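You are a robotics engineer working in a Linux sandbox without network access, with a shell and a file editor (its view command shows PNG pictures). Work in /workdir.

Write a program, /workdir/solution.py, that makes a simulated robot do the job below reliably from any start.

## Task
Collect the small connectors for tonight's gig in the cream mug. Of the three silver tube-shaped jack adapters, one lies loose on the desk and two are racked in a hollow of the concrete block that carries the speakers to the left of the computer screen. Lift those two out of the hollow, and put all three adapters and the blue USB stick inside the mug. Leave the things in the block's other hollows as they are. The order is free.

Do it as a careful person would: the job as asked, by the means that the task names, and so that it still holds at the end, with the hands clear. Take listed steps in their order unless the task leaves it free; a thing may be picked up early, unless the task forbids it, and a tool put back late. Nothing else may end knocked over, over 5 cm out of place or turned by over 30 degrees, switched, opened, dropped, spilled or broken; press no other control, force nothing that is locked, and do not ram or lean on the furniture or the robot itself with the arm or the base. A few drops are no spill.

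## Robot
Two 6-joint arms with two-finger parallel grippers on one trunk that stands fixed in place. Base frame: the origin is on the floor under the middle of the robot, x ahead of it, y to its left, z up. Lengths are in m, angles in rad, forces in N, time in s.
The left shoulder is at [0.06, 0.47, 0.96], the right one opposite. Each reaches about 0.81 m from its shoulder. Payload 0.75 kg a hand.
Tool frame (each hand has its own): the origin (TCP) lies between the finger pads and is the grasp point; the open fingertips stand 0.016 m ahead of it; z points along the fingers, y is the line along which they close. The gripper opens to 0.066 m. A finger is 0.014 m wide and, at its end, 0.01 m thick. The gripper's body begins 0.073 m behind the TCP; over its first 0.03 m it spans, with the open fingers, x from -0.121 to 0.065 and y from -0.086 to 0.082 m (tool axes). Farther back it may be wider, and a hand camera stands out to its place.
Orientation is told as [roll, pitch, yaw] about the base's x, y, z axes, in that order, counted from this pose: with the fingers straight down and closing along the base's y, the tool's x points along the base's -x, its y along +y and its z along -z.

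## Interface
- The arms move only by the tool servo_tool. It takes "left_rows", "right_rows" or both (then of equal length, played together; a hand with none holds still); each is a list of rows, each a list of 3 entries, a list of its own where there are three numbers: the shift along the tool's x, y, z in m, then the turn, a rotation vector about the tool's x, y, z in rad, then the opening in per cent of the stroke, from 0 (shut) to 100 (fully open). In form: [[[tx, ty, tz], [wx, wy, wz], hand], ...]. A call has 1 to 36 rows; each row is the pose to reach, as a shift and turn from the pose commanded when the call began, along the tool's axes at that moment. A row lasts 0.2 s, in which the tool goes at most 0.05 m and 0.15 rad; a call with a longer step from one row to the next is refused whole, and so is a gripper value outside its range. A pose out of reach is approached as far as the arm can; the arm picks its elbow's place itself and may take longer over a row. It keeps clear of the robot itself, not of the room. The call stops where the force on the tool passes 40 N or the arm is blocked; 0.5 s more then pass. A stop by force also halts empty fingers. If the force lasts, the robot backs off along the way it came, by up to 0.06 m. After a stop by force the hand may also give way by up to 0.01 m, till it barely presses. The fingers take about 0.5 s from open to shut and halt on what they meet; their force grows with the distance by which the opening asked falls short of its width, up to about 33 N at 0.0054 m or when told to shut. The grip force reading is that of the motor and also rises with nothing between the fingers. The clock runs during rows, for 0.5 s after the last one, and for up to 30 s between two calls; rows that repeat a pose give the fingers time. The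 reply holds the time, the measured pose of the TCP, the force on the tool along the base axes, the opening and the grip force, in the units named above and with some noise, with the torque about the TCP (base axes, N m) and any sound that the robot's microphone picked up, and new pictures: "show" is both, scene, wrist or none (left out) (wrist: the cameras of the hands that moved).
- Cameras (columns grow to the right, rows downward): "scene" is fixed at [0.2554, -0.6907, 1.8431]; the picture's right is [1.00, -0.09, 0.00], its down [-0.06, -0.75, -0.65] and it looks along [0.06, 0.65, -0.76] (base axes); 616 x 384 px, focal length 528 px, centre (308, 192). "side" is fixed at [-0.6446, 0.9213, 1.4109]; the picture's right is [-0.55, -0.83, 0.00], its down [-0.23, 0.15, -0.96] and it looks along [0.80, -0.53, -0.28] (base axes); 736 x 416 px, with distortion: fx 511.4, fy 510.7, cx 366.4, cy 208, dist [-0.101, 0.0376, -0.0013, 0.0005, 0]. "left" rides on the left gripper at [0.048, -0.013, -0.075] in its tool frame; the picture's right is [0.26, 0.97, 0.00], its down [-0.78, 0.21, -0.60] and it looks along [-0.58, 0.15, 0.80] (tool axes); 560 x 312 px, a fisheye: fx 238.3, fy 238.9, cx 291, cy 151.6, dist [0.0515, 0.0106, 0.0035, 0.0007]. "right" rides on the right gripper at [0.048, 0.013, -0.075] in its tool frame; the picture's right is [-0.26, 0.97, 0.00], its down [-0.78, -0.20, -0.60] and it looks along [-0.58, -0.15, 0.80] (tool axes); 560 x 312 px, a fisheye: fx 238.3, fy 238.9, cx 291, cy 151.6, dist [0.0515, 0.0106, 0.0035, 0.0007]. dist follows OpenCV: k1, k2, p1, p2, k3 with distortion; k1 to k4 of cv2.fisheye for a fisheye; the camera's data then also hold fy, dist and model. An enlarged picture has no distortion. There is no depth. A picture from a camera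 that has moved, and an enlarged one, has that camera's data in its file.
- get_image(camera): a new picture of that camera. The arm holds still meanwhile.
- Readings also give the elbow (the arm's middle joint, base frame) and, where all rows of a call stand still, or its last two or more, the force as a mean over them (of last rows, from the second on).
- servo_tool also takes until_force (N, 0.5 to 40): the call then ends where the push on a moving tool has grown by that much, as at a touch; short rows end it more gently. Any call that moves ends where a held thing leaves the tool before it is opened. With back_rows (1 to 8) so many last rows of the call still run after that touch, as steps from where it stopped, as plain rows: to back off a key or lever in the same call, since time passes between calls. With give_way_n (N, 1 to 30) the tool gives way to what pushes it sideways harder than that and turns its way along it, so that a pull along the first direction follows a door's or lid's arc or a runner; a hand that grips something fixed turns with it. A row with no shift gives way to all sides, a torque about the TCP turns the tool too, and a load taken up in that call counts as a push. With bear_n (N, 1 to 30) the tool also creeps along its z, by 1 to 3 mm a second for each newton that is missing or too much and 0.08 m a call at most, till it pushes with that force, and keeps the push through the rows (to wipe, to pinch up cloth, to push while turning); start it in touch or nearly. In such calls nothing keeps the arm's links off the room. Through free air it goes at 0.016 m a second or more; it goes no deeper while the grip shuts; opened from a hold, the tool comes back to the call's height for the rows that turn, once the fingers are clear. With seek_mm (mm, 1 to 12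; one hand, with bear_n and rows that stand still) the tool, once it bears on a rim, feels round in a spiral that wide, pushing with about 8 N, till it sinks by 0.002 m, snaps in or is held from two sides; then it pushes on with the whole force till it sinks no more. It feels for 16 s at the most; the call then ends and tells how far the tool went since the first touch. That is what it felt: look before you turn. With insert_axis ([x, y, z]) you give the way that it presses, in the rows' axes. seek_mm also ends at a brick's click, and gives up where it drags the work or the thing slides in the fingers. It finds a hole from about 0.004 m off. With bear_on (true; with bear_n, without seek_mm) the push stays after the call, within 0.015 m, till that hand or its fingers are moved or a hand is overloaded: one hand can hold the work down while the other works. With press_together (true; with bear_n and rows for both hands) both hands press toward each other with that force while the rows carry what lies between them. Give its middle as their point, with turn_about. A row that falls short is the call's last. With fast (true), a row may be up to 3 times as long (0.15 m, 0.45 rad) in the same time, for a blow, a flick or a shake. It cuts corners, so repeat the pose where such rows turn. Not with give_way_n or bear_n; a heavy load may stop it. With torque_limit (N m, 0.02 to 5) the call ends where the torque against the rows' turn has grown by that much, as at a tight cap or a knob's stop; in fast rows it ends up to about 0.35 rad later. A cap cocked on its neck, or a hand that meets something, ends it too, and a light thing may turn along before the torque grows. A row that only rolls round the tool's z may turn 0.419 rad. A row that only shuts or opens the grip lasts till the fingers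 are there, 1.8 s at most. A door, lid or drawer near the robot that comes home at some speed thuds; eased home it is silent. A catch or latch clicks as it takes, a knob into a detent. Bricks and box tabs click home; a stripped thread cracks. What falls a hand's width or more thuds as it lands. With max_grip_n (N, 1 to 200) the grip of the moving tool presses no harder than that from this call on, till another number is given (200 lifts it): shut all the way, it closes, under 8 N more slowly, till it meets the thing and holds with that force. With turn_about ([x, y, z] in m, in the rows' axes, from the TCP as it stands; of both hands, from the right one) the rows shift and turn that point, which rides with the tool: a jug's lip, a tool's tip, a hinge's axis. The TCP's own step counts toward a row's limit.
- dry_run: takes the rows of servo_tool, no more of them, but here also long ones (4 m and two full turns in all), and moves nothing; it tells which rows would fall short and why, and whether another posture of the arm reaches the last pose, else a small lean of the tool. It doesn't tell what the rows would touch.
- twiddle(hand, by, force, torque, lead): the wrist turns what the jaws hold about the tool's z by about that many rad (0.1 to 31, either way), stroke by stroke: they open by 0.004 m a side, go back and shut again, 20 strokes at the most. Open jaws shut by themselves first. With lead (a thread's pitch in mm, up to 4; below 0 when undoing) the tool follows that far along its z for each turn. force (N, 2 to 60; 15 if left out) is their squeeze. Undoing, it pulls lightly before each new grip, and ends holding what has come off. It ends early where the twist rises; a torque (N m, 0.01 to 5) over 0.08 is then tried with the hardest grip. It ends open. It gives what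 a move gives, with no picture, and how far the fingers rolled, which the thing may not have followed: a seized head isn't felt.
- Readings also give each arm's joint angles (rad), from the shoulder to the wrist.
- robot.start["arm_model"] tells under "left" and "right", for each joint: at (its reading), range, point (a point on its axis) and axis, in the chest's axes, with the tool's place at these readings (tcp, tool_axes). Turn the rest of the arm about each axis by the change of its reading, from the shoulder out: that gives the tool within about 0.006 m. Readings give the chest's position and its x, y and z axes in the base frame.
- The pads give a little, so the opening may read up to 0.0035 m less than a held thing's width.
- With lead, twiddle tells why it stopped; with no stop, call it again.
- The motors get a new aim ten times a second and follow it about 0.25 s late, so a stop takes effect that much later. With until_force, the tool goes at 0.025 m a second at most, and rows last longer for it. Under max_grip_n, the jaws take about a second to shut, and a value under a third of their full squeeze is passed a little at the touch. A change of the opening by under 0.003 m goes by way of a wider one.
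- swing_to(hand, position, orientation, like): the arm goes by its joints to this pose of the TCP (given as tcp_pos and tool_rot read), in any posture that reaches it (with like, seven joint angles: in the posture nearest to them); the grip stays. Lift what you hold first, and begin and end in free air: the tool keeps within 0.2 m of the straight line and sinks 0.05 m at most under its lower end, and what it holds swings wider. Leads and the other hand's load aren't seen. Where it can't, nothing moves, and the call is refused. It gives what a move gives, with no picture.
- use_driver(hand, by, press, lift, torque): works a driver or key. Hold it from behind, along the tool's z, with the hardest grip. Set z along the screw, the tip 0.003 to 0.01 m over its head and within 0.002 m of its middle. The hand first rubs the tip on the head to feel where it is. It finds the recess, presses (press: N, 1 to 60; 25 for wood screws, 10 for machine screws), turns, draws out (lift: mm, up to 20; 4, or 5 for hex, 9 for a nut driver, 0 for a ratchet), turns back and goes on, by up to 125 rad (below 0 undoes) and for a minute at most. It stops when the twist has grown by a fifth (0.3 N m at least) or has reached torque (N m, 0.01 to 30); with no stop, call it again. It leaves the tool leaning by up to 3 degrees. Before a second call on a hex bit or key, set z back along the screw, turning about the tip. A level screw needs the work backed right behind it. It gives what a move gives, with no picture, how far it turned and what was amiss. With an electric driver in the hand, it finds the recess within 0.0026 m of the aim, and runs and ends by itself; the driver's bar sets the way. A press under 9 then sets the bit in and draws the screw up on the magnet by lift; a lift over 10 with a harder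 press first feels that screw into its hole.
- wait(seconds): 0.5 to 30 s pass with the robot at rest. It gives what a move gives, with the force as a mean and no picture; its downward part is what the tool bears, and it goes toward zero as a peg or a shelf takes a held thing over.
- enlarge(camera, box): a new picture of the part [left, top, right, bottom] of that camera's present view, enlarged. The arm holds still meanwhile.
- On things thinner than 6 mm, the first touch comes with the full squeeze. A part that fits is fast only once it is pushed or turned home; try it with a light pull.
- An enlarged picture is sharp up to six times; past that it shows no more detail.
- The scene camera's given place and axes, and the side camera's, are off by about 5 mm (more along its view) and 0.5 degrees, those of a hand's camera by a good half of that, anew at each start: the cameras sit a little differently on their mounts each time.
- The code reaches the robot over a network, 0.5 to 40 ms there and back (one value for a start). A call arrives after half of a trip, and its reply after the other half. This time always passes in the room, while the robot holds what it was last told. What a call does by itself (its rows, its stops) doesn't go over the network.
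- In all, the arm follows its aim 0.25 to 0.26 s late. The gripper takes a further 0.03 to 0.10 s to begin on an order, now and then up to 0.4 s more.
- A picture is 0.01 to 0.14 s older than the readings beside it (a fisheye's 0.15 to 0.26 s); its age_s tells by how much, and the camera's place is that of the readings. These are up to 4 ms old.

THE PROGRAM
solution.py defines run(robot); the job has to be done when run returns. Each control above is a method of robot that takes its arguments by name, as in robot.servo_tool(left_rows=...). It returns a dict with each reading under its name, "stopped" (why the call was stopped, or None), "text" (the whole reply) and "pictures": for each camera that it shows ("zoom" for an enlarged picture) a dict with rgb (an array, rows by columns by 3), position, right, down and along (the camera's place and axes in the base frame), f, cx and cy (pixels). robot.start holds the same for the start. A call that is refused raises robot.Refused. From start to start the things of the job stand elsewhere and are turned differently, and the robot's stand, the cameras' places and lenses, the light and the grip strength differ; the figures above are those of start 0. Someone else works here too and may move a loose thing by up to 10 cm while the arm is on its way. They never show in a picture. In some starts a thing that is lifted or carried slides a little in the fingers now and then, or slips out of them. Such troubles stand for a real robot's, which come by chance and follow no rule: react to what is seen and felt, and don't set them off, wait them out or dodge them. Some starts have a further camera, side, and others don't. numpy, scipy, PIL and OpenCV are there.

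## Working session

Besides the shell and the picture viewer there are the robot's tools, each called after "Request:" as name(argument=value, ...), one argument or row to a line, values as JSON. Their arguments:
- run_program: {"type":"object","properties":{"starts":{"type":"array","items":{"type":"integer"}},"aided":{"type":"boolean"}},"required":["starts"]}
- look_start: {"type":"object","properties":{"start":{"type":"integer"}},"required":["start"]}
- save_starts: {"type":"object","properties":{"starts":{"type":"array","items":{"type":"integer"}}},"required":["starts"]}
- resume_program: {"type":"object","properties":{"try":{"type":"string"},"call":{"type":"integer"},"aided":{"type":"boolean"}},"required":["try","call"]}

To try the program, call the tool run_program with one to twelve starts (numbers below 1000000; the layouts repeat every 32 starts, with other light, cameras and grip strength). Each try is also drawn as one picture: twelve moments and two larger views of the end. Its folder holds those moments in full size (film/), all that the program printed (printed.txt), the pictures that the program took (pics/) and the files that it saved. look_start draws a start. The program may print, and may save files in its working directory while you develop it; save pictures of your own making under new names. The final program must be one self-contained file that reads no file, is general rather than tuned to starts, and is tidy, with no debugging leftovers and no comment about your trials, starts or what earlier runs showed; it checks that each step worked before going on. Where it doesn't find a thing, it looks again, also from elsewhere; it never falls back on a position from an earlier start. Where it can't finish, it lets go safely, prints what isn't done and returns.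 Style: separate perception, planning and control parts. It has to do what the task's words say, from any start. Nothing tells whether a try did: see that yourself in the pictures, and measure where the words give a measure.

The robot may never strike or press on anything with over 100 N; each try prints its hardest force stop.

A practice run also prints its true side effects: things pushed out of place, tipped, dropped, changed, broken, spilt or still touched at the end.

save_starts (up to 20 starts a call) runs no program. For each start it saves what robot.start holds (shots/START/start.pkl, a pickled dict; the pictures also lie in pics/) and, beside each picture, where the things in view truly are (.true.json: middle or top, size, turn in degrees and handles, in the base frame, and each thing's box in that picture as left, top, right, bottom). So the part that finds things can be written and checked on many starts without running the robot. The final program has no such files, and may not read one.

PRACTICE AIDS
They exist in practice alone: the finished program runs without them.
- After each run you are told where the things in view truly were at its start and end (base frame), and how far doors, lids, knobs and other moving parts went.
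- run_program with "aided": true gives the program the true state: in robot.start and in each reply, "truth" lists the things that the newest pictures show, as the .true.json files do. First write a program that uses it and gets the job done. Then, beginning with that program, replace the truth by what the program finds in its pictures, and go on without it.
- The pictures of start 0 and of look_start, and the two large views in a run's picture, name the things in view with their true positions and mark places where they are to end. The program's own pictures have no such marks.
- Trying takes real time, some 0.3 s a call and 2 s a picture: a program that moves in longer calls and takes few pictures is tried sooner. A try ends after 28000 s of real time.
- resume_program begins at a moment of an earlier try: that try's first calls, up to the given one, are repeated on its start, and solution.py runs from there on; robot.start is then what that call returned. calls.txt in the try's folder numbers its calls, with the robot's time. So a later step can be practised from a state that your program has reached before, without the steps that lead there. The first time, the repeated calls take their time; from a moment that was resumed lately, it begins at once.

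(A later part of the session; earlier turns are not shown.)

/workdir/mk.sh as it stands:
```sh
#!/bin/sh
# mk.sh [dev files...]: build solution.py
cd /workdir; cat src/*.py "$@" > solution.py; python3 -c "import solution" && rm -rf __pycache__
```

Request:
resume_program(
  try="091_start417",
  call=528,
  aided=true,
)

```text
start 417: the program ran to its end; ended at 1004 s after 25 calls; force stops 0; side effects: none; picture: runs/092_start417/film.png
truly, at the start (base frame, m): jack adapter middle [0.692, 0.283, 1.0], turned -58.0 degrees; mug middle [0.464, 0.033, 0.847], turned -85.0 degrees; jack adapter middle [0.714, 0.25, 1.0], turned -60.0 degrees; jack adapter middle [0.524, 0.13, 0.806], turned -90.0 degrees; usb stick middle [0.596, 0.07, 0.804], turned -90.0 degrees; piano e 2 key middle [0.442, -0.096, 0.73], turned to -0.0 degrees (shut 0.0, open 3.0); piano f 2 key middle [0.441, -0.119, 0.73], turned to -0.0 degrees (shut 0.0, open 3.0); piano d 2 key middle [0.443, -0.072, 0.731], turned to -0.0 degrees (shut 0.0, open 3.0); piano g 2 key middle [0.442, -0.142, 0.73], turned to -0.0 degrees (shut 0.0, open 3.0); piano c 2 key middle [0.442, -0.048, 0.73], turned to -0.0 degrees (shut 0.0, open 3.0); piano a 2 key middle [0.442, -0.167, 0.73], turned to -0.0 degrees (shut 0.0, open 3.0); ctrl key middle [0.49, -0.289, 0.807], slid to -0.0 (shut 0.0, open 0.002); piano b 2 key middle [0.441, -0.19, 0.73], turned to -0.0 degrees (shut 0.0, open 3.0); floor lamp switch middle [0.635, 0.93, 0.991], turned to 24.0 degrees (shut 0.0, open 24.0); piano c 3 key middle [0.442, -0.213, 0.73], turned to -0.0 degrees (shut 0.0, open 3.0); fn key middle [0.489, -0.313, 0.807], slid to -0.0 (shut 0.0, open 0.002)
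truly, at the end (base frame, m): mug middle [0.467, 0.033, 0.847], turned -86.0 degrees; jack adapter middle [0.469, 0.039, 0.812], turned -99.0 degrees; jack adapter middle [0.483, 0.04, 0.821], turned -149.0 degrees; usb stick middle [0.465, 0.044, 0.826], turned 22.0 degrees; pocket tuner middle [0.761, 0.176, 1.013], turned -59.0 degrees; wooden wedge middle [0.801, 0.069, 1.006], turned -130.0 degrees; recorder record button middle [0.622, 0.242, 0.875], slid to -0.0 (shut 0.0, open 0.002); interface link button middle [0.625, -0.129, 0.836], slid to -0.0 (shut 0.0, open 0.002); interface cut button middle [0.656, -0.129, 0.842], slid to -0.0 (shut 0.0, open 0.002); recorder play button middle [0.618, 0.26, 0.875], slid to -0.0 (shut 0.0, open 0.002); interface 48v button middle [0.686, -0.13, 0.848], slid to -0.0 (shut 0.0, open 0.002); interface mute button middle [0.625, -0.164, 0.836], slid to -0.0 (shut 0.0, open 0.002); recorder check button middle [0.614, 0.278, 0.875], slid to -0.0 (shut 0.0, open 0.002); interface phase button middle [0.655, -0.165, 0.842], slid to -0.0 (shut 0.0, open 0.002); interface pad button middle [0.685, -0.166, 0.848], slid to -0.0 (shut 0.0, open 0.002); recorder new button middle [0.61, 0.296, 0.875], slid to -0.0 (shut 0.0, open 0.002)
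truly, parts that move: piano e 2 key turns from 0 (shut) to 3 (open) degrees: -0 at the start, -0 to -0 on the way, -0 at the end; piano f 2 key turns from 0 (shut) to 3 (open) degrees: -0 at the start, -0 to -0 on the way, -0 at the end; piano d 2 key turns from 0 (shut) to 3 (open) degrees: -0 at the start, -0 to -0 on the way, -0 at the end; piano g 2 key turns from 0 (shut) to 3 (open) degrees: -0 at the start, -0 to -0 on the way, -0 at the end; piano c 2 key turns from 0 (shut) to 3 (open) degrees: -0 at the start, -0 to -0 on the way, -0 at the end; piano a 2 key turns from 0 (shut) to 3 (open) degrees: -0 at the start, -0 to -0 on the way, -0 at the end; ctrl key slides from 0 (shut) to 2 (open) mm: -0 at the start, -0 to -0 on the way, -0 at the end; piano b 2 key turns from 0 (shut) to 3 (open) degrees: -0 at the start, -0 to -0 on the way, -0 at the end
{'name': 'jack adapter', 'centre': [0.471, 0.05, 0.813], 'size': [0.01
{'name': 'mug', 'centre': [0.467, 0.033, 0.847], 'size': [0.116, 0.078
{'name': 'jack adapter', 'centre': [0.469, 0.039, 0.812], 'size': [0.0
{'name': 'jack adapter', 'centre': [0.483, 0.04, 0.821], 'size': [0.01
{'name': 'usb stick', 'centre': [0.465, 0.044, 0.826], 'size': [0.018,
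-- 0.0 50.0
{'name': 'jack adapter', 'centre': [0.471, 0.05, 0.813], 'size': [0.01
{'name': 'mug', 'centre': [0.467, 0.033, 0.847], 'size': [0.116, 0.078
{'name': 'jack adapter', 'centre': [0.469, 0.039, 0.812], 'size': [0.0
{'name': 'jack adapter', 'centre': [0.483, 0.04, 0.821], 'size': [0.01
{'name': 'usb stick', 'centre': [0.465, 0.044, 0.826], 'size': [0.018,
-- 0.0 50.0
{'name': 'jack adapter', 'centre': [0.471, 0.05, 0.813], 'size': [0.01
{'name': 'mug', 'centre': [0.467, 0.033, 0.847], 'size': [0.116, 0.078
{'name': 'jack adapter', 'centre': [0.469, 0.039, 0.812], 'size': [0.0
{'name': 'jack adapter', 'centre': [0.483, 0.04, 0.821], 'size': [0.01
{'name': 'usb stick', 'centre': [0.465, 0.044, 0.826], 'size': [0.018,
-- 0.0 50.0
```

```bash
cd /workdir; ./mk.sh; cmp solution.py tmp/solution_c19.py && cmp solution.py runs/091_start421/solution.py && echo "restored c19, same as the last batch"; grep -n "truth\|open(\|pickle\|imwrite" solution.py
```

```text
restored c19, same as the last batch
```

```bash
cd /workdir; for d in runs/087_start* runs/091_start*; do n=$(ls $d/pics | grep -c "_right.png"); [ $n -gt 1 ] && echo "$d used the right hand ($n pictures)"; done; grep -h Setback runs/087_start*/printed.txt runs/091_start*/printed.txt | sort | uniq -c; cmp solution.py tmp/solution_c19.py && echo final
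```

```text
runs/091_start414 used the right hand (14 pictures)
runs/091_start415 used the right hand (13 pictures)
runs/091_start417 used the right hand (13 pictures)
      1 Setback: the USB stick is not where it was
      3 Setback: the fingers did not get the jack adapter
      3 Setback: the jack adapter is not where it was
      1 Setback: the mug is not where it was
      1 Setback: the wooden shim has slipped out of the fingers
final
```

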